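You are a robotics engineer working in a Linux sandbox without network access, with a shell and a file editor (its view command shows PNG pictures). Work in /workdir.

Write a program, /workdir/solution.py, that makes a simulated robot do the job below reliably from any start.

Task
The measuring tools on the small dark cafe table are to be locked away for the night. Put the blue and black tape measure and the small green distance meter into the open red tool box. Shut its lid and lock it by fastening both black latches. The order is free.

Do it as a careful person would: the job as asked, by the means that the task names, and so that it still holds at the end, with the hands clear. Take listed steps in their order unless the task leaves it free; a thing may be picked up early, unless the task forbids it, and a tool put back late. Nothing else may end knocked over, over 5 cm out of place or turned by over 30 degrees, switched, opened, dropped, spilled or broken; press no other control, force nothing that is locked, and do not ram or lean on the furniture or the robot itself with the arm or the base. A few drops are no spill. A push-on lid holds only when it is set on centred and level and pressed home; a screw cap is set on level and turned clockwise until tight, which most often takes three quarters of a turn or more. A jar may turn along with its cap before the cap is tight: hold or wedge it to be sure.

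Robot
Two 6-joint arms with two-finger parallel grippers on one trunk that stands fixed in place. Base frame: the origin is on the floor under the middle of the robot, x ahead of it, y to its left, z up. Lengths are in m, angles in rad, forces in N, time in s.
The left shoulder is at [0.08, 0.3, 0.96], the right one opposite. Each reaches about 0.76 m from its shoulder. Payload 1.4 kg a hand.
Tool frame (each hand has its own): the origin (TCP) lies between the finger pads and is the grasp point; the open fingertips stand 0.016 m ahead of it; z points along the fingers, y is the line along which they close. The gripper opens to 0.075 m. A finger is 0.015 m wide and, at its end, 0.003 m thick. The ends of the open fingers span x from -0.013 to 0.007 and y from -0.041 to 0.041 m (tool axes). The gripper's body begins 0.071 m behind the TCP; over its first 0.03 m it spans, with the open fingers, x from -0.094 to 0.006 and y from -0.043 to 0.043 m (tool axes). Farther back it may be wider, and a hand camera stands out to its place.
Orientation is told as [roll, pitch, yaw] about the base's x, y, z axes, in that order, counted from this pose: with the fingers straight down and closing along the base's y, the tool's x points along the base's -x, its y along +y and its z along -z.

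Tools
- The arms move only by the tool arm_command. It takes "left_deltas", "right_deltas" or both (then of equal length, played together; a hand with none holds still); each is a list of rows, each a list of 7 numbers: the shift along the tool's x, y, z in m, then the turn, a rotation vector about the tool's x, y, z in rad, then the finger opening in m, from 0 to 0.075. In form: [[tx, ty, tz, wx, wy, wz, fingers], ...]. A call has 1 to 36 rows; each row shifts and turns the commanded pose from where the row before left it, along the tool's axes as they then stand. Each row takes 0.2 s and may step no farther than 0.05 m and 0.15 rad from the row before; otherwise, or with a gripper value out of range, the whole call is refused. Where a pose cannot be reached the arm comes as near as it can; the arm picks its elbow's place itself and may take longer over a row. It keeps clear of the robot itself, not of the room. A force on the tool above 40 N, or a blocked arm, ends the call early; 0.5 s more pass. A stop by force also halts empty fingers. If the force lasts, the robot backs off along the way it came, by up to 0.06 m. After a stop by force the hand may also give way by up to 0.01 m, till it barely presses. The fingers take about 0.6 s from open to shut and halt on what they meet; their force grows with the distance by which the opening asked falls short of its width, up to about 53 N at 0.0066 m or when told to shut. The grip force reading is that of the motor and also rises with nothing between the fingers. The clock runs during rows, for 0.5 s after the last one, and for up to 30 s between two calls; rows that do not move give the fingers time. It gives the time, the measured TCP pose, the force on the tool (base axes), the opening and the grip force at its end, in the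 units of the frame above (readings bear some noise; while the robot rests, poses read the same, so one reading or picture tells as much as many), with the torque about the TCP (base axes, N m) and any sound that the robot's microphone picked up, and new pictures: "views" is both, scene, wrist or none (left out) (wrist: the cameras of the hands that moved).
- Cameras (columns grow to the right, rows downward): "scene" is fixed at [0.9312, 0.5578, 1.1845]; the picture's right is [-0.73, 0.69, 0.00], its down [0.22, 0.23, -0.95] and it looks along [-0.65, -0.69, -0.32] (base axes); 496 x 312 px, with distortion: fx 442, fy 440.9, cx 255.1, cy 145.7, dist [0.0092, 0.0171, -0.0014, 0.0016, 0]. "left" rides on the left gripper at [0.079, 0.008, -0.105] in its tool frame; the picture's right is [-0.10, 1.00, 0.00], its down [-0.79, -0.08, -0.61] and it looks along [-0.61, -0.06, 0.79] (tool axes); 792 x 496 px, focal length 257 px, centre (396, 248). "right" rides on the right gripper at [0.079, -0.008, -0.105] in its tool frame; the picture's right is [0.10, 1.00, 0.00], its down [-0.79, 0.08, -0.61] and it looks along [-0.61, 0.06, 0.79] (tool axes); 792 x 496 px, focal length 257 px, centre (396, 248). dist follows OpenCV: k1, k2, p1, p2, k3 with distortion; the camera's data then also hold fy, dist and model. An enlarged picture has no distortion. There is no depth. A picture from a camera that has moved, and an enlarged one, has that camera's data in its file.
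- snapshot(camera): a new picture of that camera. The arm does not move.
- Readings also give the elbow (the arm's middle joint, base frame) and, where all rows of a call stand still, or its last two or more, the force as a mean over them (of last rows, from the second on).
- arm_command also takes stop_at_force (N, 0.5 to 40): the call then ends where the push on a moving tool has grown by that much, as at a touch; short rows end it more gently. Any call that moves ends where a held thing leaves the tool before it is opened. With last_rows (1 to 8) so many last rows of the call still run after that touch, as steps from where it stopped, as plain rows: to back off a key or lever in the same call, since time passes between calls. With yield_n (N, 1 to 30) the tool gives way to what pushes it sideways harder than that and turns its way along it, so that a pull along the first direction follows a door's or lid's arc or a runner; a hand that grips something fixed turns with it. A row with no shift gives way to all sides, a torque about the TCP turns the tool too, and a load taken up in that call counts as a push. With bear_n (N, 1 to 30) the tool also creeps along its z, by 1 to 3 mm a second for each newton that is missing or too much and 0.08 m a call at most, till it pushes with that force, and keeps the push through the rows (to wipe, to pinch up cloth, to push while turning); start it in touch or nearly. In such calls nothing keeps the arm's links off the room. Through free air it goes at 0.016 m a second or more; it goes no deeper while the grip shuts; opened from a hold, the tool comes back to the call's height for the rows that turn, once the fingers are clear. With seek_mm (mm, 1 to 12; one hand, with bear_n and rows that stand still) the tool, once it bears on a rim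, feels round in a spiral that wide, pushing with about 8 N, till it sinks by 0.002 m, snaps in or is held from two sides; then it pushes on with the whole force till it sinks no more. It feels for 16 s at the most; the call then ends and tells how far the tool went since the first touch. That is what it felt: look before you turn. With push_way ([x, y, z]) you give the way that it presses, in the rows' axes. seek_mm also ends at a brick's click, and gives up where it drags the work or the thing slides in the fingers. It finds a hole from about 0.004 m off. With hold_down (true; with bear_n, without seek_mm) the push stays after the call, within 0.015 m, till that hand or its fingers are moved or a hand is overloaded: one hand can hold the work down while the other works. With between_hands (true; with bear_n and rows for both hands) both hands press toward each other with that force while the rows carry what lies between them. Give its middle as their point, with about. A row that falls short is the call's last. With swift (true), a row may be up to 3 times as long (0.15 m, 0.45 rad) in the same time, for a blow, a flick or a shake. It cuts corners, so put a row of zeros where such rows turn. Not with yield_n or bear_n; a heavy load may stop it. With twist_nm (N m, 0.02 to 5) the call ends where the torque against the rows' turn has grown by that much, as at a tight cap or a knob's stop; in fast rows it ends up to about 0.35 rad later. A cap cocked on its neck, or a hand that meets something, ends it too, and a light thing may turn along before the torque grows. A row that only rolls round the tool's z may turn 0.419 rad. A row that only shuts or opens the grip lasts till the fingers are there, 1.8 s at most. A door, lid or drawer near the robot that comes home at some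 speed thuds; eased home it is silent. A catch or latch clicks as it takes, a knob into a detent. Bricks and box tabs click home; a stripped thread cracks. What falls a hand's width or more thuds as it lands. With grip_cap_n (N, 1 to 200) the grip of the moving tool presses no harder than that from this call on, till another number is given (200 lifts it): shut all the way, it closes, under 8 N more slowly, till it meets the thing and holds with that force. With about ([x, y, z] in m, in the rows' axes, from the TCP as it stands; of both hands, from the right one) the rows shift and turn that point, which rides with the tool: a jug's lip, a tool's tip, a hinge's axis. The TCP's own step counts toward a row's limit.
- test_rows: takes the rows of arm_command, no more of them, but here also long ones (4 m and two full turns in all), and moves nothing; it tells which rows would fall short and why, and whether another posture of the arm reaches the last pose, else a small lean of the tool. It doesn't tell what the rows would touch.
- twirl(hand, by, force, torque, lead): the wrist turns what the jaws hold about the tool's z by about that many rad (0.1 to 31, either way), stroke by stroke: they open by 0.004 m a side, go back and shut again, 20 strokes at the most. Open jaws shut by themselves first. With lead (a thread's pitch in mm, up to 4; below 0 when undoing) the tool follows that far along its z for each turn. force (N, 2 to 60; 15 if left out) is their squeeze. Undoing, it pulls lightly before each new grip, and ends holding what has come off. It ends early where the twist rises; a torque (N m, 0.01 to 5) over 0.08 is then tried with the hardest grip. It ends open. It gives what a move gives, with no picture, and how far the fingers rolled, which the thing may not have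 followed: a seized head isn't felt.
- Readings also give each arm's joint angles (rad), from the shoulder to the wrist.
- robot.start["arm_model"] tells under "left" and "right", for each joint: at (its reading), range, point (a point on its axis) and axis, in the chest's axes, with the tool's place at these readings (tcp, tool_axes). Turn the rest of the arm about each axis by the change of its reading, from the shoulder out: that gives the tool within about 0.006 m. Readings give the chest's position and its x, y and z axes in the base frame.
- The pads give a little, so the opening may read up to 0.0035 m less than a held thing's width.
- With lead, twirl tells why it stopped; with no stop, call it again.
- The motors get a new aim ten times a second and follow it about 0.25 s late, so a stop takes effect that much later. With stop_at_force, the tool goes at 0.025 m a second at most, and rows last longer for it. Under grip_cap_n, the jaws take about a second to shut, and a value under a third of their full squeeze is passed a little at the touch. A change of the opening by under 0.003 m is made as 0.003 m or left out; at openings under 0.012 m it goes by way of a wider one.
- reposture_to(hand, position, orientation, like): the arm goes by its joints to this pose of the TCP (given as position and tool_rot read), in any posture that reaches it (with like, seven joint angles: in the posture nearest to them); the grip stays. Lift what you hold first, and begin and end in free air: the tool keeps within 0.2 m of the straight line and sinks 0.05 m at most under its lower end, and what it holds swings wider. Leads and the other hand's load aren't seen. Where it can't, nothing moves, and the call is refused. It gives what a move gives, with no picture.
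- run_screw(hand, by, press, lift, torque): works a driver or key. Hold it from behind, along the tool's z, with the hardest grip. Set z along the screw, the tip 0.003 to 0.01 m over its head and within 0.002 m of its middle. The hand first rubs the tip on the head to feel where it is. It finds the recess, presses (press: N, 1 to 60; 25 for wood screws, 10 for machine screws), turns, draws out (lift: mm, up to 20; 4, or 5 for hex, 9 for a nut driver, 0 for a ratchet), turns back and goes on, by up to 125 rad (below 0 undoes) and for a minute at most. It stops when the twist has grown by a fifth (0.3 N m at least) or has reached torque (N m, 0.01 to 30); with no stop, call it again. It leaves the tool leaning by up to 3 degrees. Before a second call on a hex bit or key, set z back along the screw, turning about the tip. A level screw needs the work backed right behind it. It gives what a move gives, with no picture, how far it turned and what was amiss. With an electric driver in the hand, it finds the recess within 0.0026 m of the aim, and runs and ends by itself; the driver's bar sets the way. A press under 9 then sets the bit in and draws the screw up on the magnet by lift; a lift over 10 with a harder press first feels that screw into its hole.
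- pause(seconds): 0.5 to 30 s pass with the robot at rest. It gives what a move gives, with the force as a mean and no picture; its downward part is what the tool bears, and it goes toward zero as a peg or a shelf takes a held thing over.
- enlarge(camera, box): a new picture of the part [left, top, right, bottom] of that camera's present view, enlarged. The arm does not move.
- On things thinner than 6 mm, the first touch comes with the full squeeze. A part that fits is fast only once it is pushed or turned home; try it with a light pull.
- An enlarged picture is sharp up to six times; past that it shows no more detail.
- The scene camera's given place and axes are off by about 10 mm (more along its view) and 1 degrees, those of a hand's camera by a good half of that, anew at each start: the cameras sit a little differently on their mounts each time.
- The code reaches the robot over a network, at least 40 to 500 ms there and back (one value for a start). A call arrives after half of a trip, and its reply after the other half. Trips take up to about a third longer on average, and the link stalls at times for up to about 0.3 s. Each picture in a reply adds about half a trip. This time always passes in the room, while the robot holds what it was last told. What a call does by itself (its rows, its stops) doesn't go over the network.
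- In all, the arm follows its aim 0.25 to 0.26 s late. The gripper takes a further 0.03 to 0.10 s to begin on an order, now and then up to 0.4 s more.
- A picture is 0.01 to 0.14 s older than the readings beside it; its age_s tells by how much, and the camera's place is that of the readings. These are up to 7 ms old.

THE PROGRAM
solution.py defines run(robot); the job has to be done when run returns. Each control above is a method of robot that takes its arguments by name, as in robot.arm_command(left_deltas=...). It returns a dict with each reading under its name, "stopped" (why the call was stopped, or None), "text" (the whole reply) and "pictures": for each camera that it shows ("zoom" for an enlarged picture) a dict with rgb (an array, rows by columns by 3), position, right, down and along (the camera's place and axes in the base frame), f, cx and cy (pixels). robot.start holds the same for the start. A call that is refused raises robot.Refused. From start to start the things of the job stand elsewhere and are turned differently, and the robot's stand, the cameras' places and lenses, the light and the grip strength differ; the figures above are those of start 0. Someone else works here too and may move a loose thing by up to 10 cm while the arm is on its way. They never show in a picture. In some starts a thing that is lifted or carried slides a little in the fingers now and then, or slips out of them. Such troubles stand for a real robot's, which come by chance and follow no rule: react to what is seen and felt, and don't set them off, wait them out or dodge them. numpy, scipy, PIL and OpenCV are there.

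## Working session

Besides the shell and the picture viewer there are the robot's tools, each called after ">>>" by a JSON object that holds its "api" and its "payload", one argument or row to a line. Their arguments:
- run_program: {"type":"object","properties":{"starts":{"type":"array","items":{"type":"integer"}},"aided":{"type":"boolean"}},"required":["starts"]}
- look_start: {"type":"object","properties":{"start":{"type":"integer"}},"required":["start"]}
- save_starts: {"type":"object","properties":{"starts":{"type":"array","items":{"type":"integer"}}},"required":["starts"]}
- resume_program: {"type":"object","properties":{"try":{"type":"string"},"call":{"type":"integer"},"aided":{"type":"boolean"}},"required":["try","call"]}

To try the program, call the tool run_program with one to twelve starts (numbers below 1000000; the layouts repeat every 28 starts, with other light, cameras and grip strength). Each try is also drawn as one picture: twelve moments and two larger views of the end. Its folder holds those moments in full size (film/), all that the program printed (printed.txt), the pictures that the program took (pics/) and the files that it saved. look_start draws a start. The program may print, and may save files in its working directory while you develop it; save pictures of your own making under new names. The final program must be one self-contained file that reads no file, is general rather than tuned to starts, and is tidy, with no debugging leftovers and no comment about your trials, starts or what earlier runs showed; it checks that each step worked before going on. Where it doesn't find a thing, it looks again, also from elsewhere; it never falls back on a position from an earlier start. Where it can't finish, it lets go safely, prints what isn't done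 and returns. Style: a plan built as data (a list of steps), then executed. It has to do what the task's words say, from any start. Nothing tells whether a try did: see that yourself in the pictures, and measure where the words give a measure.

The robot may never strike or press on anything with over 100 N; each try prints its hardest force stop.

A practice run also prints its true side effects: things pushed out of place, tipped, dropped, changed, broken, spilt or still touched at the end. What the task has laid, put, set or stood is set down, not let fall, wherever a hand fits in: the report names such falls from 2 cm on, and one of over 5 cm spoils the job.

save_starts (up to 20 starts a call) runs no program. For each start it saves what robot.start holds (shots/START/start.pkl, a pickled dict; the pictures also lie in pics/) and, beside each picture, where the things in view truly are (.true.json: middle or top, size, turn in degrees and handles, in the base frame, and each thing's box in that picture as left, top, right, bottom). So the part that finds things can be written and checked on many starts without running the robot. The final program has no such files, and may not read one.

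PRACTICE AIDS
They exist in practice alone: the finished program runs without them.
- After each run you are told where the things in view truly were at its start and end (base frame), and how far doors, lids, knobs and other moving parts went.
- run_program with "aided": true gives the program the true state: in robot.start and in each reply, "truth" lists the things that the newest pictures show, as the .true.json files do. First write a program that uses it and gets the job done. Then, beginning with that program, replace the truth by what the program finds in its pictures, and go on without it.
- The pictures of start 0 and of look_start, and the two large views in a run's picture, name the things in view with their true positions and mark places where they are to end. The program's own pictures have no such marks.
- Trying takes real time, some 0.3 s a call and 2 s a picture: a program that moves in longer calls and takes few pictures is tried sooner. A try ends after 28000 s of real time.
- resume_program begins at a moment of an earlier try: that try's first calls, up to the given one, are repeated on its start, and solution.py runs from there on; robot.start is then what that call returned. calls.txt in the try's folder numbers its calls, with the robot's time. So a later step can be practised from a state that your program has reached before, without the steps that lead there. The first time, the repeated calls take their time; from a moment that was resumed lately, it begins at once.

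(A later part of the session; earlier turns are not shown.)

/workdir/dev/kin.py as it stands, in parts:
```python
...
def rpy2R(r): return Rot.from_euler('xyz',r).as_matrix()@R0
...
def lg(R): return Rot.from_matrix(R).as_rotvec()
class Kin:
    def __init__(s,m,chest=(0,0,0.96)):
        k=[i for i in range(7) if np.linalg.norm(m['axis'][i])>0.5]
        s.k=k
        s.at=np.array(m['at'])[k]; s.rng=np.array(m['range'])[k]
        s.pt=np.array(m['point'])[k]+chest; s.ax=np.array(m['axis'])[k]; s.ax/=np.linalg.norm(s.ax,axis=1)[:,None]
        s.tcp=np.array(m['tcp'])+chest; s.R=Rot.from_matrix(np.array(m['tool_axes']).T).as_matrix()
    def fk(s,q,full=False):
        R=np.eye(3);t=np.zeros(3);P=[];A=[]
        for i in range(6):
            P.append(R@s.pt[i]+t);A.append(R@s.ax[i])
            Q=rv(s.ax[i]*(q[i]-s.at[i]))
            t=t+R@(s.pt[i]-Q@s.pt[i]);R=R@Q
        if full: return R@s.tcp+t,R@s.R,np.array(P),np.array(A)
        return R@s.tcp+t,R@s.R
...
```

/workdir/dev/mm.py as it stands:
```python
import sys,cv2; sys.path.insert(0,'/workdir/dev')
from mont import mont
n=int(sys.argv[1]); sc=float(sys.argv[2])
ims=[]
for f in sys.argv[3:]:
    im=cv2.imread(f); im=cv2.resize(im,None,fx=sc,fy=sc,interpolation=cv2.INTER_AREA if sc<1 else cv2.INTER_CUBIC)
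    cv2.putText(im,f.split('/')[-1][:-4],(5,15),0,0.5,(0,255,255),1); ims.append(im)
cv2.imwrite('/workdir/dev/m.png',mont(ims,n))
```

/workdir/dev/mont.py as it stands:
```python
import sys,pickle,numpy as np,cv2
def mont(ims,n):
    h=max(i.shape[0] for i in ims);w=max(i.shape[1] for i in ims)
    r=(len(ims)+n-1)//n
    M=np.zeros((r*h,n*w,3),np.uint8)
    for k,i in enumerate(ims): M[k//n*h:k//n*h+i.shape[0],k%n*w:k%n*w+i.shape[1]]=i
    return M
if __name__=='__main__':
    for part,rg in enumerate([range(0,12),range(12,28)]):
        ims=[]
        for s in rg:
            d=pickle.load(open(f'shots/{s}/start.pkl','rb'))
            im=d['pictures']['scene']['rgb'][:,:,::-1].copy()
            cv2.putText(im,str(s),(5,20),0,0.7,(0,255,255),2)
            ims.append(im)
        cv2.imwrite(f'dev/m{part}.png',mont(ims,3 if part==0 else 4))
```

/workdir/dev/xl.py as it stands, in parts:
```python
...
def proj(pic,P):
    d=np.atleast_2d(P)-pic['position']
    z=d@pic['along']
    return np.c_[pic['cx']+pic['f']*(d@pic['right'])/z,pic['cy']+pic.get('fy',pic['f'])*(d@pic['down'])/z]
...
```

View /workdir/dev/m.png

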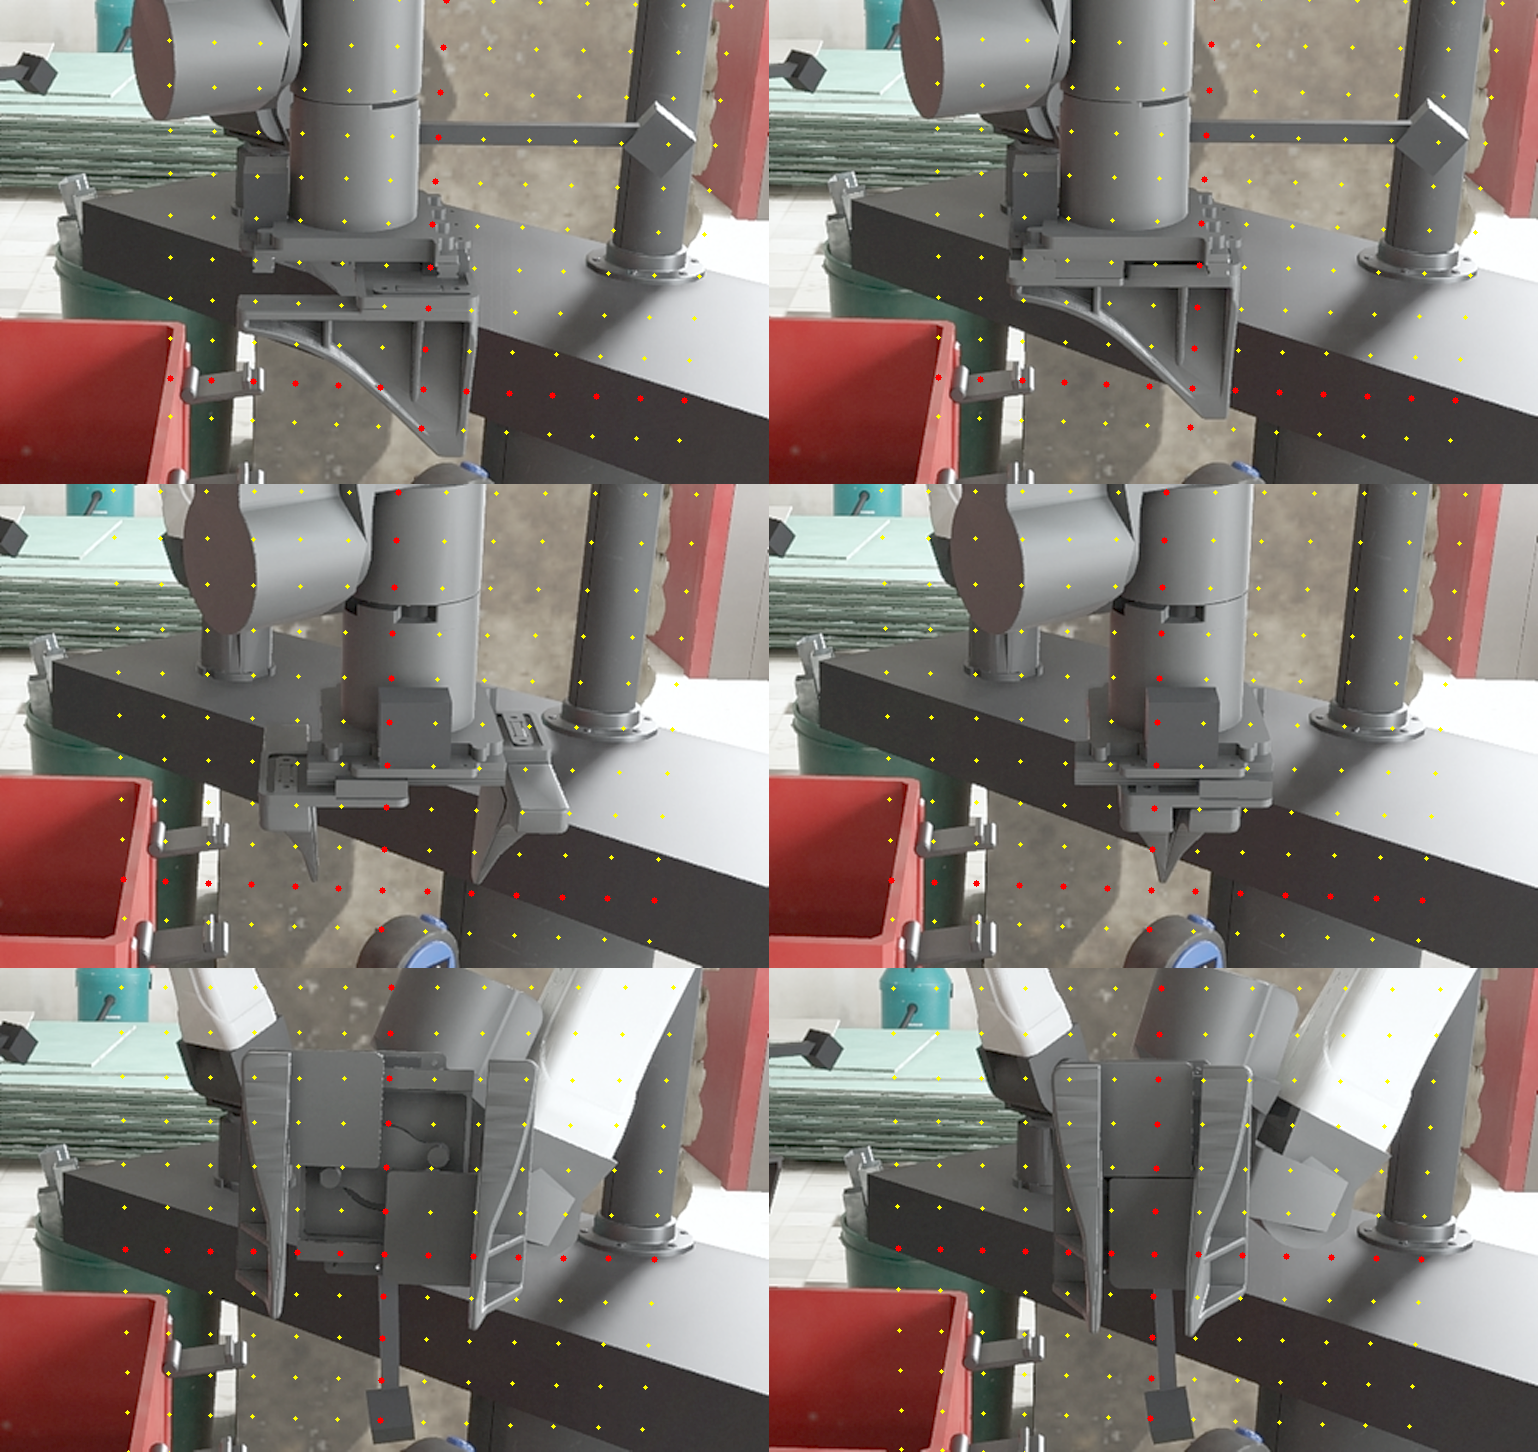

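```bash
cd /workdir/runs/004_start0/pics; python3 /workdir/dev/mm.py 2 1.2 019_zoom.png 020_zoom.png 021_zoom.png 022_zoom.png
```

```text
(no output)
```

View /workdir/dev/m.png

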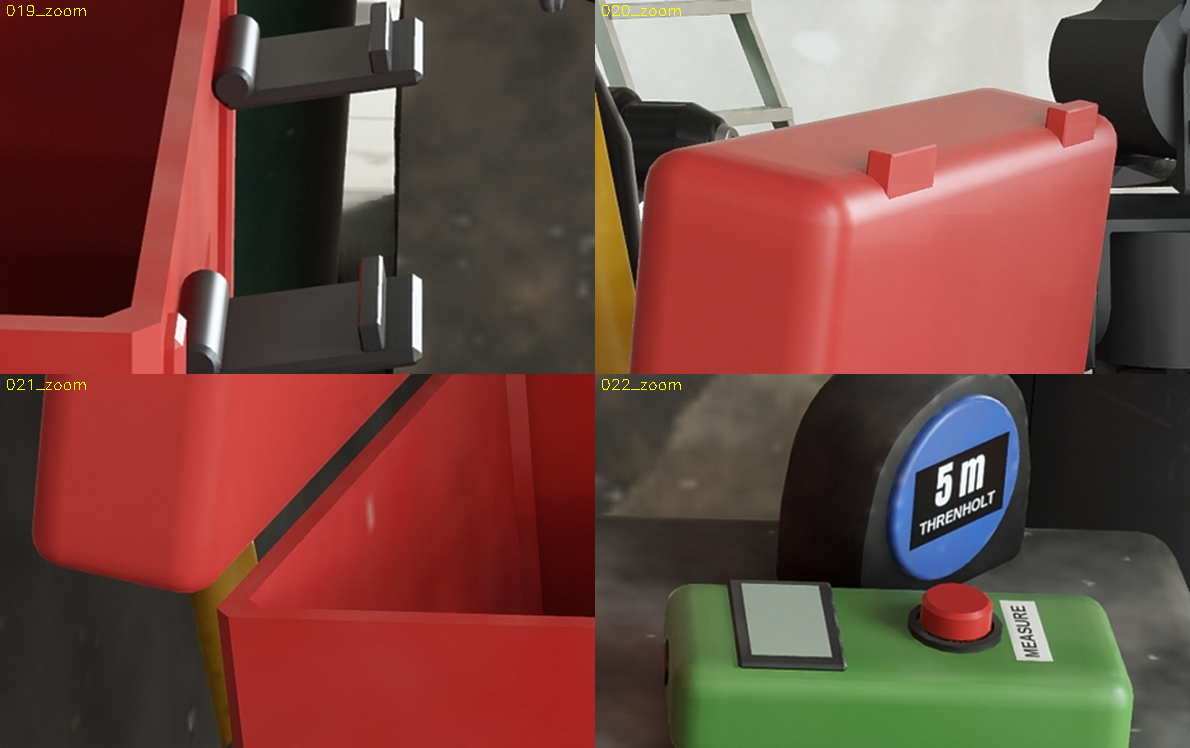

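```bash
cd /workdir; cat > dev/t3.py <<'E'
import sys; sys.path.insert(0,'dev')
from xl import *
for run in ['003','004']:
    L=pickle.load(open(f'runs/{run}_start0/log.pkl','rb'))
    for h in ['left','right']:
        K=Kin(L[0]['arm_model'][h])
        for r in L:
            if h+'_position' not in r: continue
            q=np.array(r[h+'_joint angles'])[K.k]
            p,R=K.fk(q); R2=rpy2R(r[h+'_tool_rot']);p2=np.array(r[h+'_position'])
            s=''
            if h in r.get('pictures',{}):
                c=r['pictures'][h]; s=(R2.T@(c['position']-p2),R2.T@c['along'],R2.T@c['right'])
            if h=='left' or s: print(h,q,((p2-p)*1000).round(1),np.degrees(lg(R2@R.T)).round(2),s)
print(L[4].keys(), L[3].keys())
for s in range(4):
    d=pickle.load(open(f'shots/{s}/start.pkl','rb'))
    K=Kin(d['arm_model']['left']); p,R,P,A=K.fk(np.zeros(6),True); print(p,P.ravel())
    c=d['pictures']['left'];R2=rpy2R(d['left_tool_rot']);print(R2.T@(c['position']-d['left_position']),R2.T@c['along'],c['f'],c['rgb'].shape)
print({(pickle.load(open(f'shots/{s}/start.pkl','rb'))['pictures'][h]['f']) for s in range(28) for h in ('left','right')})
E
python3 dev/t3.py
```

```text
left [-0.005  0.464  1.627  1.037  1.576 -0.005] [ 0.1 -0.3 -0.2] [-0.01 -0.02 -0.12] (array([ 0.0788,  0.0072, -0.1052]), array([-0.6088, -0.0591,  0.7911]), array([-0.0957,  0.9954,  0.0007]))
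left [ 0.241  0.229  1.583  1.337  1.567 -0.536] [ 0.6 -0.1 -0.1] [ 0.03 -0.13  0.05] (array([ 0.0787,  0.0075, -0.1055]), array([-0.6091, -0.0609,  0.7907]), array([-0.098 ,  0.9951,  0.0011]))
left [ 0.464  0.415  1.297  1.517  1.6   -0.325] [ 0.1  0.1 -0.5] [ 0.1   0.07 -0.05] (array([ 0.0785,  0.0072, -0.1054]), array([-0.6095, -0.0587,  0.7906]), array([-0.0961,  0.9955, -0.0002]))
left [ 0.464  0.415  1.297  1.517  1.6   -0.325] [ 0.3  0.2 -0.4] [ 0.1   0.07 -0.05] 
left [ 0.464  0.415  1.297  1.517  1.6   -0.325] [ 0.3  0.2 -0.4] [ 0.01 -0.01  0.01] 
left [ 0.464  0.417  1.297  1.517  1.6   -0.325] [0.3 0.2 0.2] [-0.04 -0.12  0.01] 
left [ 0.428  0.339  1.702  1.026  1.552 -0.351] [0.1 0.1 0. ] [-0.06  0.03  0.05] (array([ 0.0786,  0.0073, -0.1051]), array([-0.609 , -0.0591,  0.7909]), array([-0.096 ,  0.9953,  0.0003]))
left [ 0.201  0.211  2.098  0.513  1.363 -0.546] [ 0.3 -0.  -0.2] [ 0.07 -0.04  0.13] (array([ 0.0784,  0.0077, -0.1048]), array([-0.6094, -0.0614,  0.7903]), array([-0.0982,  0.9951,  0.0016]))
left [ 0.262  0.269  1.477  1.311  1.522 -0.522] [ 0.2 -0.2  0.3] [-0.01 -0.01  0.06] 
left [0.089 0.293 1.447 1.323 1.518 0.086] [-0.2  0.  -0.2] [ 0.03  0.11 -0.07] (array([ 0.079 ,  0.007 , -0.1049]), array([-0.6094, -0.0595,  0.7908]), array([-0.0965,  0.9953,  0.0005]))
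left [0.089 0.295 1.449 1.325 1.517 0.086] [0.4 0.  0.4] [ 0.05 -0.12 -0.06] 
left [0.089 0.295 1.449 1.325 1.517 0.086] [0.4 0.1 0.3] [ 0.05 -0.12 -0.06] 
right [-0.005  0.469  1.628  1.058  1.578 -0.005] [ 0.1 -0.  -0.2] [ 0.01  0.04 -0.12] (array([ 0.0807, -0.0086, -0.1045]), array([-0.61  ,  0.0604,  0.7901]), array([0.0987, 0.9951, 0.    ]))
right [ 0.351 -0.099  1.778  0.984  0.784 -0.935] [-0.2 -0.3 -0.3] [-0.02  0.04 -0.01] (array([ 0.0798, -0.0068, -0.1052]), array([-0.609 ,  0.0601,  0.7909]), array([ 0.0979,  0.9952, -0.0002]))
left [-0.005  0.464  1.627  1.037  1.576 -0.005] [ 0.1 -0.3 -0.2] [-0.01 -0.02 -0.12] (array([ 0.0788,  0.0072, -0.1052]), array([-0.6088, -0.0591,  0.7911]), array([-0.0957,  0.9954,  0.0007]))
left [ 0.     0.511  1.372  1.25   1.574 -0.003] [ 0.4  0.  -0.3] [-0.01 -0.02 -0.01] 
left [ 0.415  0.609  1.215  1.309  1.567 -0.44 ] [ 0.1  0.  -0. ] [ 0.02  0.03 -0.01] 
left [ 0.419  0.613  1.211  1.311  1.567 -0.445] [0.  0.5 0.3] [0.05 0.   0.11] (array([ 0.0783,  0.0074, -0.105 ]), array([-0.6098, -0.0598,  0.7904]), array([-0.0975,  0.9952,  0.0001]))
left [0.279 0.559 1.319 1.276 1.571 0.969] [-0.2 -0.3 -0.4] [-0.01  0.   -0.01] 
left [0.279 0.559 1.319 1.276 1.571 0.972] [-0.2  0.2 -0.3] [-0.02  0.    0.11] (array([ 0.0794,  0.0069, -0.1053]), array([-0.6091, -0.0591,  0.7908]), array([-0.0974,  0.9952, -0.0008]))
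left [0.59  0.257 1.747 0.874 2.321 1.176] [ 0.1  0.3 -0.1] [ 0.   -0.05  0.02] 
left [ 0.646  0.478  2.264 -1.539  2.901 -0.372] [-0.   0.4  0.2] [ 0.02 -0.05  0.09] 
left [ 0.595  0.476  2.196 -1.396  2.857 -0.297] [ 0.4 -0.   0.1] [-0.01 -0.1   0.09] (array([ 0.0789,  0.007 , -0.1052]), array([-0.6084, -0.0601,  0.7912]), array([-0.0968,  0.9952,  0.0011]))
right [-0.005  0.469  1.628  1.058  1.578 -0.005] [ 0.1 -0.  -0.2] [ 0.01  0.04 -0.12] (array([ 0.0807, -0.0086, -0.1045]), array([-0.61  ,  0.0604,  0.7901]), array([0.0987, 0.9951, 0.    ]))
dict_keys(['stopped', 'text', 'time', 'left_position', 'left_tool_rot', 'left_force', 'left_mean force', 'left_moment', 'left_opening', 'left_grip_force', 'left_joint angles', 'left_elbow', 'right_position', 'right_tool_rot', 'right_force', 'right_mean force', 'right_moment', 'right_opening', 'right_grip_force', 'right_joint angles', 'right_elbow', "left joints allow a turn about the tool's z of", 'chest position', 'chest axes', 'pictures']) dict_keys(['stopped', 'text', '2.13 times; it has an f, cx and cy of its own', 'pictures'])
[0.0641 0.1337 1.5429] [ 0.06    0.3     0.9191  0.08    0.3     0.96    0.08    0.3     1.224   0.02    0.3     1.469  -0.0194  0.3     1.5429  0.02    0.2646  1.543 ]
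[ 0.0788  0.0072 -0.1052] [-0.6088 -0.0591  0.7911] 257.0 (496, 792, 3)
[0.0641 0.1337 1.543 ] [ 0.06    0.3     0.9191  0.08    0.3     0.96    0.08    0.2999  1.224   0.02    0.3     1.469  -0.0194  0.3     1.543   0.02    0.2646  1.543 ]
[ 0.0787  0.0079 -0.1052] [-0.6081 -0.0599  0.7916] 257.0 (496, 792, 3)
[0.0639 0.1337 1.5429] [ 0.06    0.3     0.9191  0.08    0.3     0.96    0.08    0.2999  1.2239  0.0199  0.2999  1.469  -0.0196  0.3     1.543   0.02    0.2647  1.5429]
[ 0.0788  0.0075 -0.1049] [-0.6086 -0.0591  0.7912] 257.0 (496, 792, 3)
[0.064  0.1337 1.543 ] [ 0.06    0.3     0.9191  0.08    0.3     0.96    0.08    0.3     1.224   0.0201  0.3     1.469  -0.0194  0.3     1.543   0.0201  0.2646  1.543 ]
[ 0.0802  0.0084 -0.1049] [-0.61   -0.0593  0.7901] 257.0 (496, 792, 3)
{257.0}
```

```bash
cd /workdir; mkdir -p src; cat > src/a_geom.py <<'E'
"""Lock the tape measure and the distance meter into the red tool box."""
import math

import cv2
import numpy as np
from scipy import ndimage
from scipy.optimize import least_squares
from scipy.spatial.transform import Rotation

# ---------------------------------------------------------------- geometry

X, Y, Z = np.eye(3)
FINGERS_DOWN = np.diag([-1.0, 1.0, -1.0])


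def turn(vector):
    """Rotation matrices of one or many rotation vectors."""
    return Rotation.from_rotvec(vector).as_matrix()


def turn_of(matrix):
    """Rotation vectors of one or many rotation matrices."""
    return Rotation.from_matrix(matrix).as_rotvec()


def about(axis, angle):
    """Rotation matrices about a unit axis by one or many angles."""
    k = np.array([[0, -axis[2], axis[1]], [axis[2], 0, -axis[0]], [-axis[1], axis[0], 0]])
    angle = np.asarray(angle, float)[..., None, None]
    return np.eye(3) + np.sin(angle) * k + (1 - np.cos(angle)) * (k @ k)


def pose(position=(0, 0, 0), rotation=np.eye(3)):
    """Homogeneous 4 x 4 poses; both arguments may be stacks."""
    position, rotation = np.asarray(position, float), np.asarray(rotation, float)
    out = np.zeros(np.broadcast_shapes(position.shape[:-1], rotation.shape[:-2]) + (4, 4))
    out[..., :3, :3], out[..., :3, 3], out[..., 3, 3] = rotation, position, 1
    return out


def inverse(t):
    back = np.swapaxes(t[..., :3, :3], -1, -2)
    return pose(-(back @ t[..., :3, 3:])[..., 0], back)


def carry(t, points):
    """Points (n x 3) of a frame, seen from outside; t may be a stack."""
    return np.asarray(points, float) @ np.swapaxes(t[..., :3, :3], -1, -2) + t[..., None, :3, 3]


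def spot(t, point):
    return t[..., :3, :3] @ np.asarray(point, float) + t[..., :3, 3]


def shifted(t, offset):
    return pose(t[..., :3, 3] + offset, t[..., :3, :3])


def nudge(six):
    """The small pose of a shift (three numbers) and a turn (three more)."""
    return pose(six[:3], turn(six[3:6]))


def gap_between(a, b):
    """Distance and angle between two poses."""
    return (np.linalg.norm(b[:3, 3] - a[:3, 3]),
            np.linalg.norm(turn_of(a[:3, :3].T @ b[:3, :3])))


def blend(a, b, shares):
    """Poses on the straight way from a to b."""
    shares = np.asarray(shares, float)[:, None]
    swing = turn_of(a[:3, :3].T @ b[:3, :3])
    return pose(a[:3, 3] + shares * (b[:3, 3] - a[:3, 3]), a[:3, :3] @ turn(shares * swing))


def wrapped(angle):
    return (angle + np.pi) % (2 * np.pi) - np.pi


def unit(vector):
    vector = np.asarray(vector, float)
    return vector / np.linalg.norm(vector, axis=-1, keepdims=True)


def along_lines(corners, spacing, closed=False):
    """Points along a chain of straight lines."""
    corners = np.asarray(corners, float)
    if closed:
        corners = np.vstack([corners, corners[:1]])
    out = [] if closed else [corners[:1]]
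    for a, b in zip(corners[:-1], corners[1:]):
        out.append(np.linspace(a, b, int(np.linalg.norm(b - a) / spacing) + 2)[1:])
    return np.vstack(out)


def block(frame, low, high):
    """A solid block between two corners in a frame, as (pose, half sizes)."""
    low, high = np.asarray(low, float), np.asarray(high, float)
    return frame @ pose((low + high) / 2), np.abs(high - low) / 2


def block_points(low, high, spacing):
    """Points along the twelve edges of a block."""
    (x0, y0, z0), (x1, y1, z1) = low, high
    ring = [(x0, y0), (x1, y0), (x1, y1), (x0, y1)]
    rings = [along_lines([(x, y, z) for x, y in ring], spacing, True) for z in (z0, z1)]
    posts = [along_lines([(x, y, z0), (x, y, z1)], spacing)[1:-1] for x, y in ring]
    return np.vstack(rings + posts)


def distance_to(blocks, points, with_way=False):
    """Signed distance from points to the nearest block, and the way out."""
    flat = points.reshape(-1, 3).astype(np.float32)
    best = np.full(len(flat), 1.0, np.float32)
    which = np.zeros(len(flat), int)
    for k, (frame, half) in enumerate(blocks):
        axes = frame[:3, :3].T.astype(np.float32)
        over = np.abs(axes @ flat.T - (axes @ frame[:3, 3]).astype(np.float32)[:, None])
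        over -= half.astype(np.float32)[:, None]
        inside = np.minimum(np.maximum(np.maximum(over[0], over[1]), over[2]), 0)
        np.maximum(over, 0, out=over)
        here = np.sqrt(over[0] ** 2 + over[1] ** 2 + over[2] ** 2) + inside
        if with_way:
            which[here < best] = k
        np.minimum(best, here, out=best)
    best = best.reshape(points.shape[:-1]).astype(float)
    if not with_way:
        return best
    frames = np.array([frame for frame, _ in blocks])[which]
    local = np.einsum('nji,nj->ni', frames[:, :3, :3], flat - frames[:, :3, 3])
    over = np.abs(local) - np.array([half for _, half in blocks])[which]
    deepest = over.max(1, keepdims=True)
    way = np.where(deepest > 0, np.maximum(over, 0), over == deepest) * np.where(local < 0, -1, 1)
    return best, np.einsum('nij,nj->ni', frames[:, :3, :3], unit(way)).reshape(points.shape)


# ---------------------------------------------------------------- the arm and the hand

WIDE = 0.075
FINGERTIP = 0.016


class Chain:
    """Kinematics of one arm, with all joints at zero as the reference posture."""

    def __init__(self, model, chest):
        self.used = [i for i, axis in enumerate(model['axis']) if np.linalg.norm(axis) > 0.5]
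        self.limits = np.array(model['range'])[self.used]
        self.axes = unit(np.array(model['axis'])[self.used])
        self.points = np.array(model['point'])[self.used] + chest
        tool_axes = Rotation.from_matrix(np.array(model['tool_axes']).T).as_matrix()
        self.tool = pose(np.array(model['tcp']) + chest, tool_axes)
        links = self.links(-np.array(model['at'])[self.used])
        self.axes = np.round(np.einsum('kij,kj->ki', links[:, :3, :3], self.axes))
        self.points = np.array([spot(link, p) for link, p in zip(links, self.points)])
        self.tool = links[5] @ self.tool
        self.wrist = self.points[5] + self.axes[5] * ((self.points[4] - self.points[5]) @ self.axes[5])

    def links(self, q):
        """How each link has moved from the reference posture: (..., 6, 4, 4)."""
        out, total = [], np.eye(4)
        for i, (axis, point) in enumerate(zip(self.axes, self.points)):
            rotation = about(axis, q[..., i])
            total = total @ pose(point - rotation @ point, rotation)
            out.append(total)
        return np.stack(out, -3)

    def forward(self, q):
        return self.links(np.asarray(q, float))[..., 5, :, :] @ self.tool

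    def joint_lines(self, links):
        """A point on each joint's axis, and the axis."""
        rotations = links[..., :3, :3]
        return (np.einsum('...kij,kj->...ki', rotations, self.points) + links[..., :3, 3],
                np.einsum('...kij,kj->...ki', rotations, self.axes))

    def solve(self, t):
        """Elbow-up joint angles for tool poses; the elbow's goes below zero out of reach."""
        moved = t @ inverse(self.tool)
        wrist = spot(moved, self.wrist) - self.points[0]
        heading = np.arctan2(wrist[..., 1], wrist[..., 0])
        rotation = about(Z, -heading) @ moved[..., :3, :3]
        roll_axis = rotation @ self.axes[5]
        pitch = np.arctan2(roll_axis[..., 0], roll_axis[..., 2]) % (2 * np.pi)
        pitch = np.where(pitch > 1.6 * np.pi, pitch - 2 * np.pi, pitch)
        swing = np.arccos(np.clip(roll_axis[..., 1] * self.axes[5][1], -1, 1))
        shoulder = self.points[1] - self.points[0]
        upper, fore = self.points[2] - self.points[1], self.points[3] - self.points[2]
        neck = self.wrist[2] - self.points[3][2]
        out = np.hypot(wrist[..., 0], wrist[..., 1]) - shoulder[0] - neck * np.sin(pitch)
        up = wrist[..., 2] - shoulder[2] - neck * np.cos(pitch)
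        a, b = math.hypot(upper[0], upper[2]), math.hypot(fore[0], fore[2])
        cosine = (out ** 2 + up ** 2 - a * a - b * b) / (2 * a * b)
        bend = np.arccos(np.clip(cosine, -1, 1))
        lean = np.arctan2(out, up) - np.arctan2(b * np.sin(bend), a + b * np.cos(bend))
        elbow = bend - math.atan2(fore[0], fore[2])
        rest = about(self.axes[4], -swing) @ about(Y, -pitch) @ rotation
        roll = np.arctan2((rest @ X) @ np.cross(self.axes[5], X), rest[..., 0, 0])
        return np.stack([heading * self.axes[0][2], lean, np.where(cosine > 1, 1 - cosine, elbow),
                         wrapped(pitch - lean - elbow), swing, roll], -1)

    def room(self):
        """Joint limits, with the elbow kept from straightening."""
        limits = self.limits.copy()
        limits[2, 0] = 0.5
        return limits

    def slack(self, q):
        """How far the tightest joint is from its limit."""
        limits = self.room()
        return np.minimum(q - limits[:, 0], limits[:, 1] - q).min(-1)


def finger_corners(opening, side):
    """The inner and the outer outline of one finger in the tool frame."""
    outline = np.array([(0.007, 0.016, 0.003), (-0.008, 0.016, 0.003), (-0.05, -0.02, 0.014),
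                        (-0.094, -0.042, 0.022), (-0.094, -0.062, 0.023), (0.007, -0.062, 0.024),
                        (0.007, -0.045, 0.024)])
    x, z, thick = outline.T
    return (np.c_[x, np.full(len(x), side * opening / 2), z],
            np.c_[x, side * (opening / 2 + thick), z])


class Body:
    """The hand, the arm and what the hand holds, as small balls that ride on the links."""

    def __init__(self, chain, opening, load=None, fingers=True):
        parts = []
        for side in (-1, 1) if fingers else ():
            inner, outer = finger_corners(opening, side)
            parts += [(along_lines(inner[:4], 0.012), 0.0), (along_lines(outer, 0.011, True), 0.0),
                      (along_lines([inner[0], inner[6]], 0.012), 0.0)]
        parts.append((block_points((-0.088, -0.037, -0.078), (0.0, 0.037, -0.068), 0.012), 0.006))
        parts.append((along_lines([(-0.044, 0, -0.1), (-0.044, 0, -0.19)], 0.012), 0.031))
        parts.append((along_lines([(-0.01, 0, -0.107), (0.075, 0, -0.107)], 0.008), 0.008))
        side = np.sign(chain.points[0][1])
        parts.append(([(0.089, side * y, -0.11) for y in (0.0, 0.012)], 0.019))
        if load is not None:
            parts.append((load, 0.0))
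        balls = [(5, carry(chain.tool, points), radius) for points, radius in parts]
        motor = chain.wrist - np.outer([0.05, 0.065, 0.078], X)
        balls.append((3, motor, 0.036))
        balls.append((3, along_lines([chain.points[3], motor[0]], 0.025), 0.036))
        balls.append((2, along_lines([chain.points[2], chain.points[3]], 0.025), 0.04))
        self.chain = chain
        self.link = np.concatenate([np.full(len(p), k) for k, p, _ in balls])
        self.centres = np.vstack([p for _, p, _ in balls])
        self.radii = np.concatenate([np.full(len(p), r) for _, p, r in balls])

    def placed(self, links):
        out = np.empty(links.shape[:-3] + self.centres.shape)
        for k in np.unique(self.link):
            out[..., self.link == k, :] = carry(links[..., k, :, :], self.centres[self.link == k])
        return out

    def clearance(self, q, blocks):
        """The least distance from the blocks in each posture."""
        q = np.atleast_2d(q)
        parts = [distance_to(blocks, self.placed(self.chain.links(q[i:i + 100]))) - self.radii
                 for i in range(0, len(q), 100)]
        return np.vstack(parts).min(1)
E
cat > dev/t4.py <<'E'
import sys,pickle,time,json; sys.path.insert(0,'src')
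from a_geom import *
np.set_printoptions(precision=3,suppress=True,linewidth=170)
d=pickle.load(open('shots/0/start.pkl','rb'))
rng=np.random.default_rng(0)
for h in ('left','right'):
    C=Chain(d['arm_model'][h],d['chest position'])
    print(C.axes.ravel(),C.points.ravel(),C.wrist)
    q=rng.uniform([-1,0,0.5,-1,0.5,-2],[1,1.3,2.2,1.5,2.6,2],(1000,6))
    q2=C.solve(C.forward(q)); e=np.abs(q2-q).max(1); print(np.percentile(e,[50,90,95]))
def world(c,lid=78):
    F=pose((c[0],c[1],0.735),about(Z,np.radians(135)))
    B=[block(F,(0.116,-.12,0),(0.12,.12,.15)),block(F,(-0.116,-.12,0),(-0.12,.12,.15)),block(F,(-.12,0.116,0),(.12,0.12,.15)),block(F,(-.12,-0.116,0),(.12,-0.12,.15))]
    L=F@pose((-0.12,0,0.151),about(Y,-np.radians(lid)))
    B.append(block(L,(0,-.12,0),(.246,.12,.052)))
    for s in(-1,1): B.append(block(F,(0.12,s*0.072-.016,0.122),(0.17,s*0.072+.016,0.142)))
    return F,B
def study(h,c,kind,maxroll,phis):
    C=Chain(d['arm_model'][h],d['chest position']);F,B=world(c)
    out=[]
    for phi in phis:
        if kind=='meter': half=np.array([.0575,.025,.014]);gz=0.008;op=0.058
        else: half=np.array([.036,.016,.0335]);gz=0.008;op=0.045
        G=pose((0,0,gz),FINGERS_DOWN@about(Y,phi)) # tool in the object frame
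        pts=block_points(-half,half,0.012)
        body=Body(C,op,carry(inverse(G),pts))
        mu=np.zeros(5);sd=np.array([.04,.04,2,maxroll/1.5,0.1]);best=None
        for it in range(12):
            x=mu+sd*rng.standard_normal((3000 if it==0 else 200,5));x[:,3]=x[:,3].clip(-maxroll,maxroll);x[:,4]=x[:,4].clip(-.12,.12);x[:,:2]=x[:,:2].clip(-.1,.1)
            R=about(Z,x[:,2])@about(X,x[:,3])@about(Y,x[:,4])
            z=0.004+(np.abs(R[:,2,:])@half)
            T=F@pose(np.c_[x[:,:2],z],R)@G
            q=C.solve(T);sl=C.slack(q)
            k=np.argsort(-np.minimum(sl,0.05))[:400]
            sc=body.clearance(q[k],B)+np.minimum(sl[k]-0.05,0)*0.3
            o=np.argsort(-sc)
            if best is None or sc[o[0]]>best[0]: best=(sc[o[0]],x[k[o[0]]],q[k[o[0]]])
            mu=best[1];sd=np.array([.015,.015,.25,.1,.08])*0.8**it
        out.append((phi,best))
        print(h,c,kind,'phi',phi,'clear %.1f'%(best[0]*1000),best[1],best[2])
t=time.time()
for c in [(0.495,-0.042),(0.53,-0.078),(0.566,-0.113),(0.601,-0.078)]:
    for h in ('left','right'):
        study(h,c,'meter',0.3,[-0.4,0,0.4])
print(time.time()-t)
E
python3 dev/t4.py
```

```text
[ 0.  0. -1. -0.  1. -0. -0.  1. -0. -0.  1. -0. -1. -0. -0. -0.  1.  0.] [ 0.06   0.3    0.919  0.08   0.3    0.96   0.08   0.3    1.224  0.02   0.3    1.469 -0.02   0.3    1.543  0.02   0.265  1.543] [0.02  0.3   1.543]
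[3.453 3.757 3.816]
[ 0.  0.  1.  0.  1.  0.  0.  1.  0.  0.  1. -0.  1. -0.  0.  0.  1.  0.] [ 0.06  -0.3    0.919  0.08  -0.3    0.96   0.08  -0.3    1.224  0.02  -0.3    1.469 -0.02  -0.3    1.543  0.02  -0.265  1.543] [ 0.02  -0.3    1.543]
[0.    0.001 0.001]
left (0.495, -0.042) meter phi -0.4 clear -59.3 [ 0.035  0.027  0.109 -0.16  -0.12 ] [ 0.757  1.632  0.469 -1.567  1.669 -0.147]
left (0.495, -0.042) meter phi 0 clear -101.8 [ 0.036 -0.027 -0.706  0.3   -0.12 ] [ 0.514  1.715  0.319 -1.718  1.506  1.001]
left (0.495, -0.042) meter phi 0.4 clear -44.9 [ 0.081  0.1    1.798 -0.3    0.12 ] [ 1.049  1.76   0.391 -1.645  1.894 -2.165]
right (0.495, -0.042) meter phi -0.4 clear 18.5 [ 0.033 -0.006 -0.781  0.213 -0.113] [ 0.489  1.158  0.884  1.023  1.024 -1.008]
right (0.495, -0.042) meter phi 0 clear 17.6 [-0.005 -0.009  0.002 -0.122  0.12 ] [ 0.648  0.998  1.223  0.782  1.673 -1.709]
right (0.495, -0.042) meter phi 0.4 clear 23.3 [-0.03   0.018 -0.322 -0.259 -0.098] [ 0.663  0.954  1.387  0.608  1.918 -1.365]
left (0.53, -0.078) meter phi -0.4 clear -44.5 [ 0.1   -0.003 -0.201  0.3   -0.12 ] [ 0.59   1.615  0.506 -1.53   1.526  0.489]
left (0.53, -0.078) meter phi 0 clear -111.2 [ 0.097  0.007  1.365 -0.3   -0.113] [ 0.742  1.716  0.319 -1.718  1.534 -1.332]
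left (0.53, -0.078) meter phi 0.4 clear -111.9 [0.1   0.1   1.791 0.213 0.114] [ 1.094  1.848 -0.001 -1.983  2.115 -2.559]
right (0.53, -0.078) meter phi -0.4 clear 15.0 [-0.039 -0.004  2.456  0.3   -0.091] [0.482 1.098 1.013 0.952 2.135 2.005]
right (0.53, -0.078) meter phi 0 clear 20.7 [ 0.007 -0.009  2.311 -0.009 -0.01 ] [0.386 1.178 0.868 1.108 1.577 2.002]
right (0.53, -0.078) meter phi 0.4 clear 22.9 [-0.018  0.032  0.002 -0.008 -0.12 ] [ 0.556  0.983  1.311  0.774  1.841 -1.811]
left (0.566, -0.113) meter phi -0.4 clear -109.9 [0.1   0.046 0.179 0.299 0.12 ] [ 0.652  1.724  0.297 -1.742  1.27   0.032]
left (0.566, -0.113) meter phi 0 clear -138.9 [ 0.1   -0.005  0.315 -0.262 -0.104] [ 0.751  1.755  0.248 -1.826  1.791 -0.286]
left (0.566, -0.113) meter phi 0.4 clear -109.1 [ 0.1    0.1    0.852 -0.3    0.12 ] [ 1.08   1.851 -0.019 -2.056  2.163 -0.61 ]
right (0.566, -0.113) meter phi -0.4 clear 17.7 [ 0.002 -0.029 -2.38   0.258 -0.001] [0.317 1.096 1.051 0.529 1.48  0.415]
right (0.566, -0.113) meter phi 0 clear 17.6 [-0.006 -0.007 -0.001 -0.185  0.12 ] [ 0.442  1.028  1.171  0.729  1.622 -1.907]
right (0.566, -0.113) meter phi 0.4 clear 24.1 [-0.03   0.025 -0.545 -0.177 -0.12 ] [ 0.456  1.182  0.909  0.939  1.882 -1.347]
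left (0.601, -0.078) meter phi -0.4 clear -159.3 [ 0.1   -0.022  0.717  0.261  0.12 ] [ 0.463  1.75  -0.073 -1.82   1.228 -0.258]
left (0.601, -0.078) meter phi 0 clear -158.5 [ 0.1   -0.032  0.778  0.281 -0.12 ] [ 0.463  1.759 -0.001 -2.014  1.266 -0.369]
left (0.601, -0.078) meter phi 0.4 clear -106.7 [ 0.1    0.1    0.946 -0.3    0.12 ] [ 0.99   1.851 -0.015 -2.053  2.163 -0.617]
right (0.601, -0.078) meter phi -0.4 clear 18.5 [-0.001 -0.037  3.949  0.277 -0.115] [0.362 1.268 0.716 0.581 1.511 0.431]
right (0.601, -0.078) meter phi 0 clear 17.5 [-0.006  0.012 -0.009 -0.3    0.119] [ 0.451  1.054  1.138  0.628  1.59  -1.881]
right (0.601, -0.078) meter phi 0.4 clear 22.6 [-0.018 -0.025 -0.006 -0.26  -0.12 ] [ 0.496  1.313  0.662  0.839  1.768 -1.85 ]
1.5573475360870361
```

```bash
cd /workdir; python3 - <<'E'
s=open('src/a_geom.py').read()
s=s.replace("""        roll_axis = rotation @ self.axes[5]
        pitch = np.arctan2(roll_axis[..., 0], roll_axis[..., 2]) % (2 * np.pi)
""","""        pointing = rotation @ self.tool[:3, 2]
        pitch = np.arctan2(pointing[..., 0], pointing[..., 2]) % (2 * np.pi)
""").replace("roll_axis[..., 1] * self.axes[5][1]","pointing[..., 1] * self.tool[1, 2]")
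open('src/a_geom.py','w').write(s)
s=open('dev/t4.py').read()
s=s.replace("""    for h in ('left','right'):
        study(h,c,'meter',0.3,[-0.4,0,0.4])""","""    study('left',c,'meter',0.3,[-0.4,0,0.4,0.6]);study('left',c,'tape',0.25,[-0.4,0,0.4,0.6])""")
open('dev/t4.py','w').write(s)
E
time python3 dev/t4.py
```

```text
[ 0.  0. -1. -0.  1. -0. -0.  1. -0. -0.  1. -0. -1. -0. -0. -0.  1.  0.] [ 0.06   0.3    0.919  0.08   0.3    0.96   0.08   0.3    1.224  0.02   0.3    1.469 -0.02   0.3    1.543  0.02   0.265  1.543] [0.02  0.3   1.543]
[0.    0.001 0.001]
[ 0.  0.  1.  0.  1.  0.  0.  1.  0.  0.  1. -0.  1. -0.  0.  0.  1.  0.] [ 0.06  -0.3    0.919  0.08  -0.3    0.96   0.08  -0.3    1.224  0.02  -0.3    1.469 -0.02  -0.3    1.543  0.02  -0.265  1.543] [ 0.02  -0.3    1.543]
[0.    0.001 0.001]
left (0.495, -0.042) meter phi -0.4 clear 16.9 [-0.022  0.014  2.409  0.092 -0.12 ] [ 0.653  1.136  0.949  0.639  1.238 -0.819]
left (0.495, -0.042) meter phi 0 clear 17.7 [ 0.022 -0.005  1.57   0.191  0.12 ] [ 0.772  1.036  1.153  0.76   1.688 -1.585]
left (0.495, -0.042) meter phi 0.4 clear 24.4 [ 0.015 -0.029  1.804  0.267 -0.103] [ 0.788  1.161  0.969  0.822  1.921 -1.328]
left (0.495, -0.042) meter phi 0.6 clear 26.0 [-0.03   0.028 -0.926 -0.181 -0.119] [0.554 1.092 1.197 0.489 1.203 2.009]
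left (0.495, -0.042) tape phi -0.4 clear 13.5 [-0.     0.005  2.247  0.167  0.116] [ 0.7    1.119  0.886  0.841  1.426 -0.982]
left (0.495, -0.042) tape phi 0 clear 19.9 [ 0.021  0.008 -1.568 -0.099  0.12 ] [0.55  1.242 0.676 1.155 1.431 1.337]
left (0.495, -0.042) tape phi 0.4 clear 34.4 [-0.012 -0.042  1.18   0.124  0.06 ] [ 0.768  1.063  1.179  0.596  1.943 -2.008]
left (0.495, -0.042) tape phi 0.6 clear 35.2 [-0.025  0.036 -0.944 -0.115 -0.12 ] [0.56  1.087 1.132 0.621 1.175 2.004]
left (0.53, -0.078) meter phi -0.4 clear 10.1 [ 0.012 -0.046 -1.57  -0.3   -0.12 ] [0.663 1.209 0.809 0.761 2.051 1.441]
left (0.53, -0.078) meter phi 0 clear 17.6 [ 0.027 -0.005  1.571  0.3    0.12 ] [ 0.774  1.142  0.961  0.737  1.687 -1.581]
left (0.53, -0.078) meter phi 0.4 clear 24.0 [ 0.012 -0.019  1.573  0.264 -0.12 ] [ 0.791  1.355  0.572  0.952  1.853 -1.563]
left (0.53, -0.078) meter phi 0.6 clear 24.2 [-0.031 -0.028  1.144  0.3   -0.12 ] [ 0.777  1.274  0.844  0.552  1.884 -2.008]
left (0.53, -0.078) tape phi -0.4 clear 15.7 [-0.024 -0.012 -2.262 -0.25  -0.12 ] [0.663 1.318 0.551 0.728 1.757 0.771]
left (0.53, -0.078) tape phi 0 clear 19.8 [ 0.026 -0.008  1.572  0.25   0.12 ] [ 0.77   1.193  0.794  0.904  1.687 -1.584]
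left (0.53, -0.078) tape phi 0.4 clear 32.4 [-0.026  0.04  -0.986 -0.156  0.103] [0.58  1.381 0.554 0.868 1.162 1.981]
left (0.53, -0.078) tape phi 0.6 clear 33.0 [-0.019 -0.038  1.164  0.249 -0.12 ] [ 0.766  1.24   0.845  0.631  1.908 -2.008]
left (0.566, -0.113) meter phi -0.4 clear -6.4 [ 0.052  0.074  4.588 -0.298  0.02 ] [0.826 1.255 0.716 0.842 1.925 1.485]
left (0.566, -0.113) meter phi 0 clear -6.1 [ 0.05   0.07  -1.608 -0.3   -0.081] [0.735 1.318 0.581 0.937 1.626 1.487]
left (0.566, -0.113) meter phi 0.4 clear -2.1 [ 0.01   0.064 -1.037 -0.3   -0.095] [0.683 1.367 0.579 0.799 1.415 1.987]
left (0.566, -0.113) meter phi 0.6 clear -0.9 [0.1   0.097 0.953 0.25  0.053] [ 1.06   0.998  1.53   0.144  2.101 -1.959]
left (0.566, -0.113) tape phi -0.4 clear -6.1 [ 0.087  0.032 -3.588  0.25   0.076] [ 0.788  1.129  0.892  0.72   1.646 -0.499]
left (0.566, -0.113) tape phi 0 clear -6.2 [ 0.098 -0.02   2.477  0.25  -0.119] [ 0.718  1.285  0.57   1.03   1.674 -0.76 ]
left (0.566, -0.113) tape phi 0.4 clear -6.5 [ 0.031  0.032  1.095  0.25  -0.12 ] [ 0.833  1.264  0.707  0.829  1.724 -1.99 ]
left (0.566, -0.113) tape phi 0.6 clear -0.3 [ 0.087  0.098  1.126 -0.024 -0.016] [ 1.07   1.353  0.647  1.06   2.151 -1.761]
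left (0.601, -0.078) meter phi -0.4 clear -6.4 [ 0.075  0.048  3.176 -0.006  0.   ] [ 0.663  1.317  0.6    0.827  1.531 -0.079]
left (0.601, -0.078) meter phi 0 clear -4.0 [ 0.052  0.029  1.633  0.3   -0.082] [ 0.688  1.331  0.553  0.96   1.478 -1.605]
left (0.601, -0.078) meter phi 0.4 clear -0.8 [0.1   0.098 1.037 0.28  0.112] [ 0.933  0.939  1.547  0.202  1.943 -1.969]
left (0.601, -0.078) meter phi 0.6 clear -3.3 [ 0.1   -0.026 -0.715 -0.3    0.117] [0.318 1.023 1.523 0.032 1.02  2.009]
left (0.601, -0.078) tape phi -0.4 clear -5.8 [ 0.083  0.034  3.142  0.056 -0.085] [ 0.651  1.09   0.984  0.581  1.558 -0.144]
left (0.601, -0.078) tape phi 0 clear -7.5 [ 0.054 -0.005 -4.916  0.25   0.104] [ 0.661  1.313  0.552  1.007  1.589 -1.888]
left (0.601, -0.078) tape phi 0.4 clear -0.7 [0.1   0.095 1.57  0.248 0.12 ] [ 0.979  1.274  0.77   0.963  2.128 -1.35 ]
left (0.601, -0.078) tape phi 0.6 clear -5.2 [ 0.1    0.068  5.089 -0.22  -0.089] [0.487 1.084 1.159 0.637 1.078 1.657]
2.0125885009765625
real	0m2.374s
user	0m2.295s
sys	0m0.272s
```

```bash
cd /workdir; cat > dev/t5.py <<'E'
import sys,pickle,json; sys.path.insert(0,'src'); sys.path.insert(0,'dev')
from a_geom import *; from xl import proj; from mont import mont
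ims=[]
for s in (9,2,6,25):
    d=pickle.load(open(f'shots/{s}/start.pkl','rb'));pic=d['pictures']['scene'];S=1.6
    im=cv2.resize(pic['rgb'][:,:,::-1],None,fx=S,fy=S,interpolation=cv2.INTER_CUBIC);im=(255*(im/255.)**0.7).astype(np.uint8)
    def line(P,c):
        u=(proj(pic,along_lines(P,0.02))*S).astype(int)
        cv2.polylines(im,[u.reshape(-1,1,2)],False,c,1)
    for z in (0.9,0.86): line([(-0.05,-.38,z),(0.12,-.38,z),(0.12,.38,z),(-0.05,.38,z),(-0.05,-.38,z)],(0,255,255))
    T={t['name']:t for c in ('scene','left','right') for t in json.load(open(f'shots/{s}/pics/000_{c}.true.json'))['things']}
    c=T['red tool box']['centre'];F=pose((c[0],c[1],0.735),about(Z,np.radians(135)))
    line(carry(F,[(0.33,-.17,0),(0.33,.5,0),(-.2,.5,0),(-.2,-.17,0),(0.33,-.17,0)]),(0,255,0))
    ims.append(im)
cv2.imwrite('dev/m.png',mont(ims,2))
for s in range(28):
    T={t['name']:t for c in ('scene','left','right') for t in json.load(open(f'shots/{s}/pics/000_{c}.true.json'))['things']}
    c=T['red tool box']['centre'];F=inverse(pose((c[0],c[1],0.735),about(Z,np.radians(135))))
    print(s,c[:2],[(n[:5],spot(F,T[n]['centre'])[:2].round(3).tolist()) for n in ('tape measure','laser distance meter','chipboard offcut','black flask') if n in T])
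E
python3 dev/t5.py
```

```text
0 [0.53, -0.078] [('tape ', [0.286, 0.091]), ('laser', [0.274, 0.012]), ('chipb', [0.11, -0.395]), ('black', [-0.43, 0.462])]
1 [0.53, -0.078] [('tape ', [0.223, 0.078]), ('laser', [0.265, -0.078]), ('chipb', [0.11, -0.395])]
2 [0.601, -0.078] [('tape ', [0.177, -0.03]), ('laser', [0.264, -0.033]), ('chipb', [0.11, -0.395])]
3 [0.495, -0.113] [('tape ', [0.233, -0.018]), ('laser', [0.25, 0.082]), ('chipb', [0.11, -0.395])]
4 [0.53, -0.078] [('tape ', [0.226, 0.082]), ('laser', [0.305, -0.107]), ('chipb', [0.11, -0.395]), ('black', [-0.43, 0.462])]
5 [0.566, -0.113] [('tape ', [0.19, -0.033]), ('laser', [0.269, 0.108]), ('chipb', [0.11, -0.395])]
6 [0.495, -0.113] [('tape ', [0.211, 0.001]), ('laser', [0.325, -0.05]), ('chipb', [0.11, -0.395])]
7 [0.53, -0.007] [('tape ', [0.211, 0.085]), ('laser', [0.272, -0.014]), ('chipb', [0.11, -0.395]), ('black', [-0.431, 0.463])]
8 [0.495, -0.042] [('tape ', [0.168, 0.054]), ('laser', [0.26, 0.014]), ('chipb', [0.11, -0.395]), ('black', [-0.431, 0.463])]
9 [0.566, -0.042] [('tape ', [0.261, 0.088]), ('laser', [0.307, -0.045]), ('chipb', [0.11, -0.395]), ('black', [-0.43, 0.464])]
10 [0.53, -0.078] [('tape ', [0.201, 0.102]), ('laser', [0.31, -0.051]), ('chipb', [0.11, -0.395]), ('black', [-0.43, 0.462])]
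11 [0.53, -0.078] [('tape ', [0.228, 0.028]), ('laser', [0.243, -0.091]), ('chipb', [0.11, -0.395]), ('black', [-0.43, 0.462])]
12 [0.495, -0.113] [('tape ', [0.214, -0.04]), ('laser', [0.315, -0.095]), ('chipb', [0.11, -0.395])]
13 [0.53, -0.078] [('tape ', [0.179, 0.018]), ('laser', [0.271, -0.021]), ('chipb', [0.11, -0.395]), ('black', [-0.43, 0.462])]
14 [0.53, -0.078] [('tape ', [0.322, 0.076]), ('laser', [0.27, -0.042]), ('chipb', [0.11, -0.395]), ('black', [-0.43, 0.462])]
15 [0.53, -0.078] [('tape ', [0.329, 0.063]), ('laser', [0.231, -0.049]), ('chipb', [0.11, -0.395]), ('black', [-0.43, 0.462])]
16 [0.53, -0.078] [('tape ', [0.339, 0.046]), ('laser', [0.227, -0.05]), ('chipb', [0.11, -0.395])]
17 [0.53, -0.078] [('tape ', [0.232, 0.023]), ('laser', [0.323, -0.076]), ('chipb', [0.11, -0.395]), ('black', [-0.43, 0.462])]
18 [0.566, -0.113] [('tape ', [0.179, 0.059]), ('laser', [0.306, -0.091]), ('chipb', [0.11, -0.395])]
19 [0.566, -0.042] [('tape ', [0.327, 0.013]), ('laser', [0.236, -0.037]), ('chipb', [0.11, -0.395]), ('black', [-0.43, 0.464])]
20 [0.53, -0.078] [('tape ', [0.235, 0.037]), ('laser', [0.269, -0.081]), ('chipb', [0.11, -0.395]), ('black', [-0.43, 0.462])]
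21 [0.53, -0.078] [('tape ', [0.228, 0.024]), ('laser', [0.315, -0.023]), ('chipb', [0.11, -0.395])]
22 [0.566, -0.113] [('tape ', [0.344, 0.098]), ('laser', [0.222, -0.072]), ('chipb', [0.11, -0.395])]
23 [0.495, -0.113] [('tape ', [0.217, 0.08]), ('laser', [0.214, -0.08]), ('chipb', [0.11, -0.395])]
24 [0.495, -0.042] [('tape ', [0.253, 0.076]), ('laser', [0.321, -0.042]), ('chipb', [0.11, -0.395]), ('black', [-0.431, 0.463])]
25 [0.53, -0.078] [('tape ', [0.204, 0.093]), ('laser', [0.2, -0.04]), ('chipb', [0.11, -0.395]), ('black', [-0.43, 0.462])]
26 [0.566, -0.042] [('tape ', [0.225, 0.099]), ('laser', [0.242, -0.037]), ('chipb', [0.11, -0.395]), ('black', [-0.43, 0.464])]
27 [0.566, -0.113] [('tape ', [0.344, 0.014]), ('laser', [0.218, -0.018]), ('chipb', [0.11, -0.395])]
```

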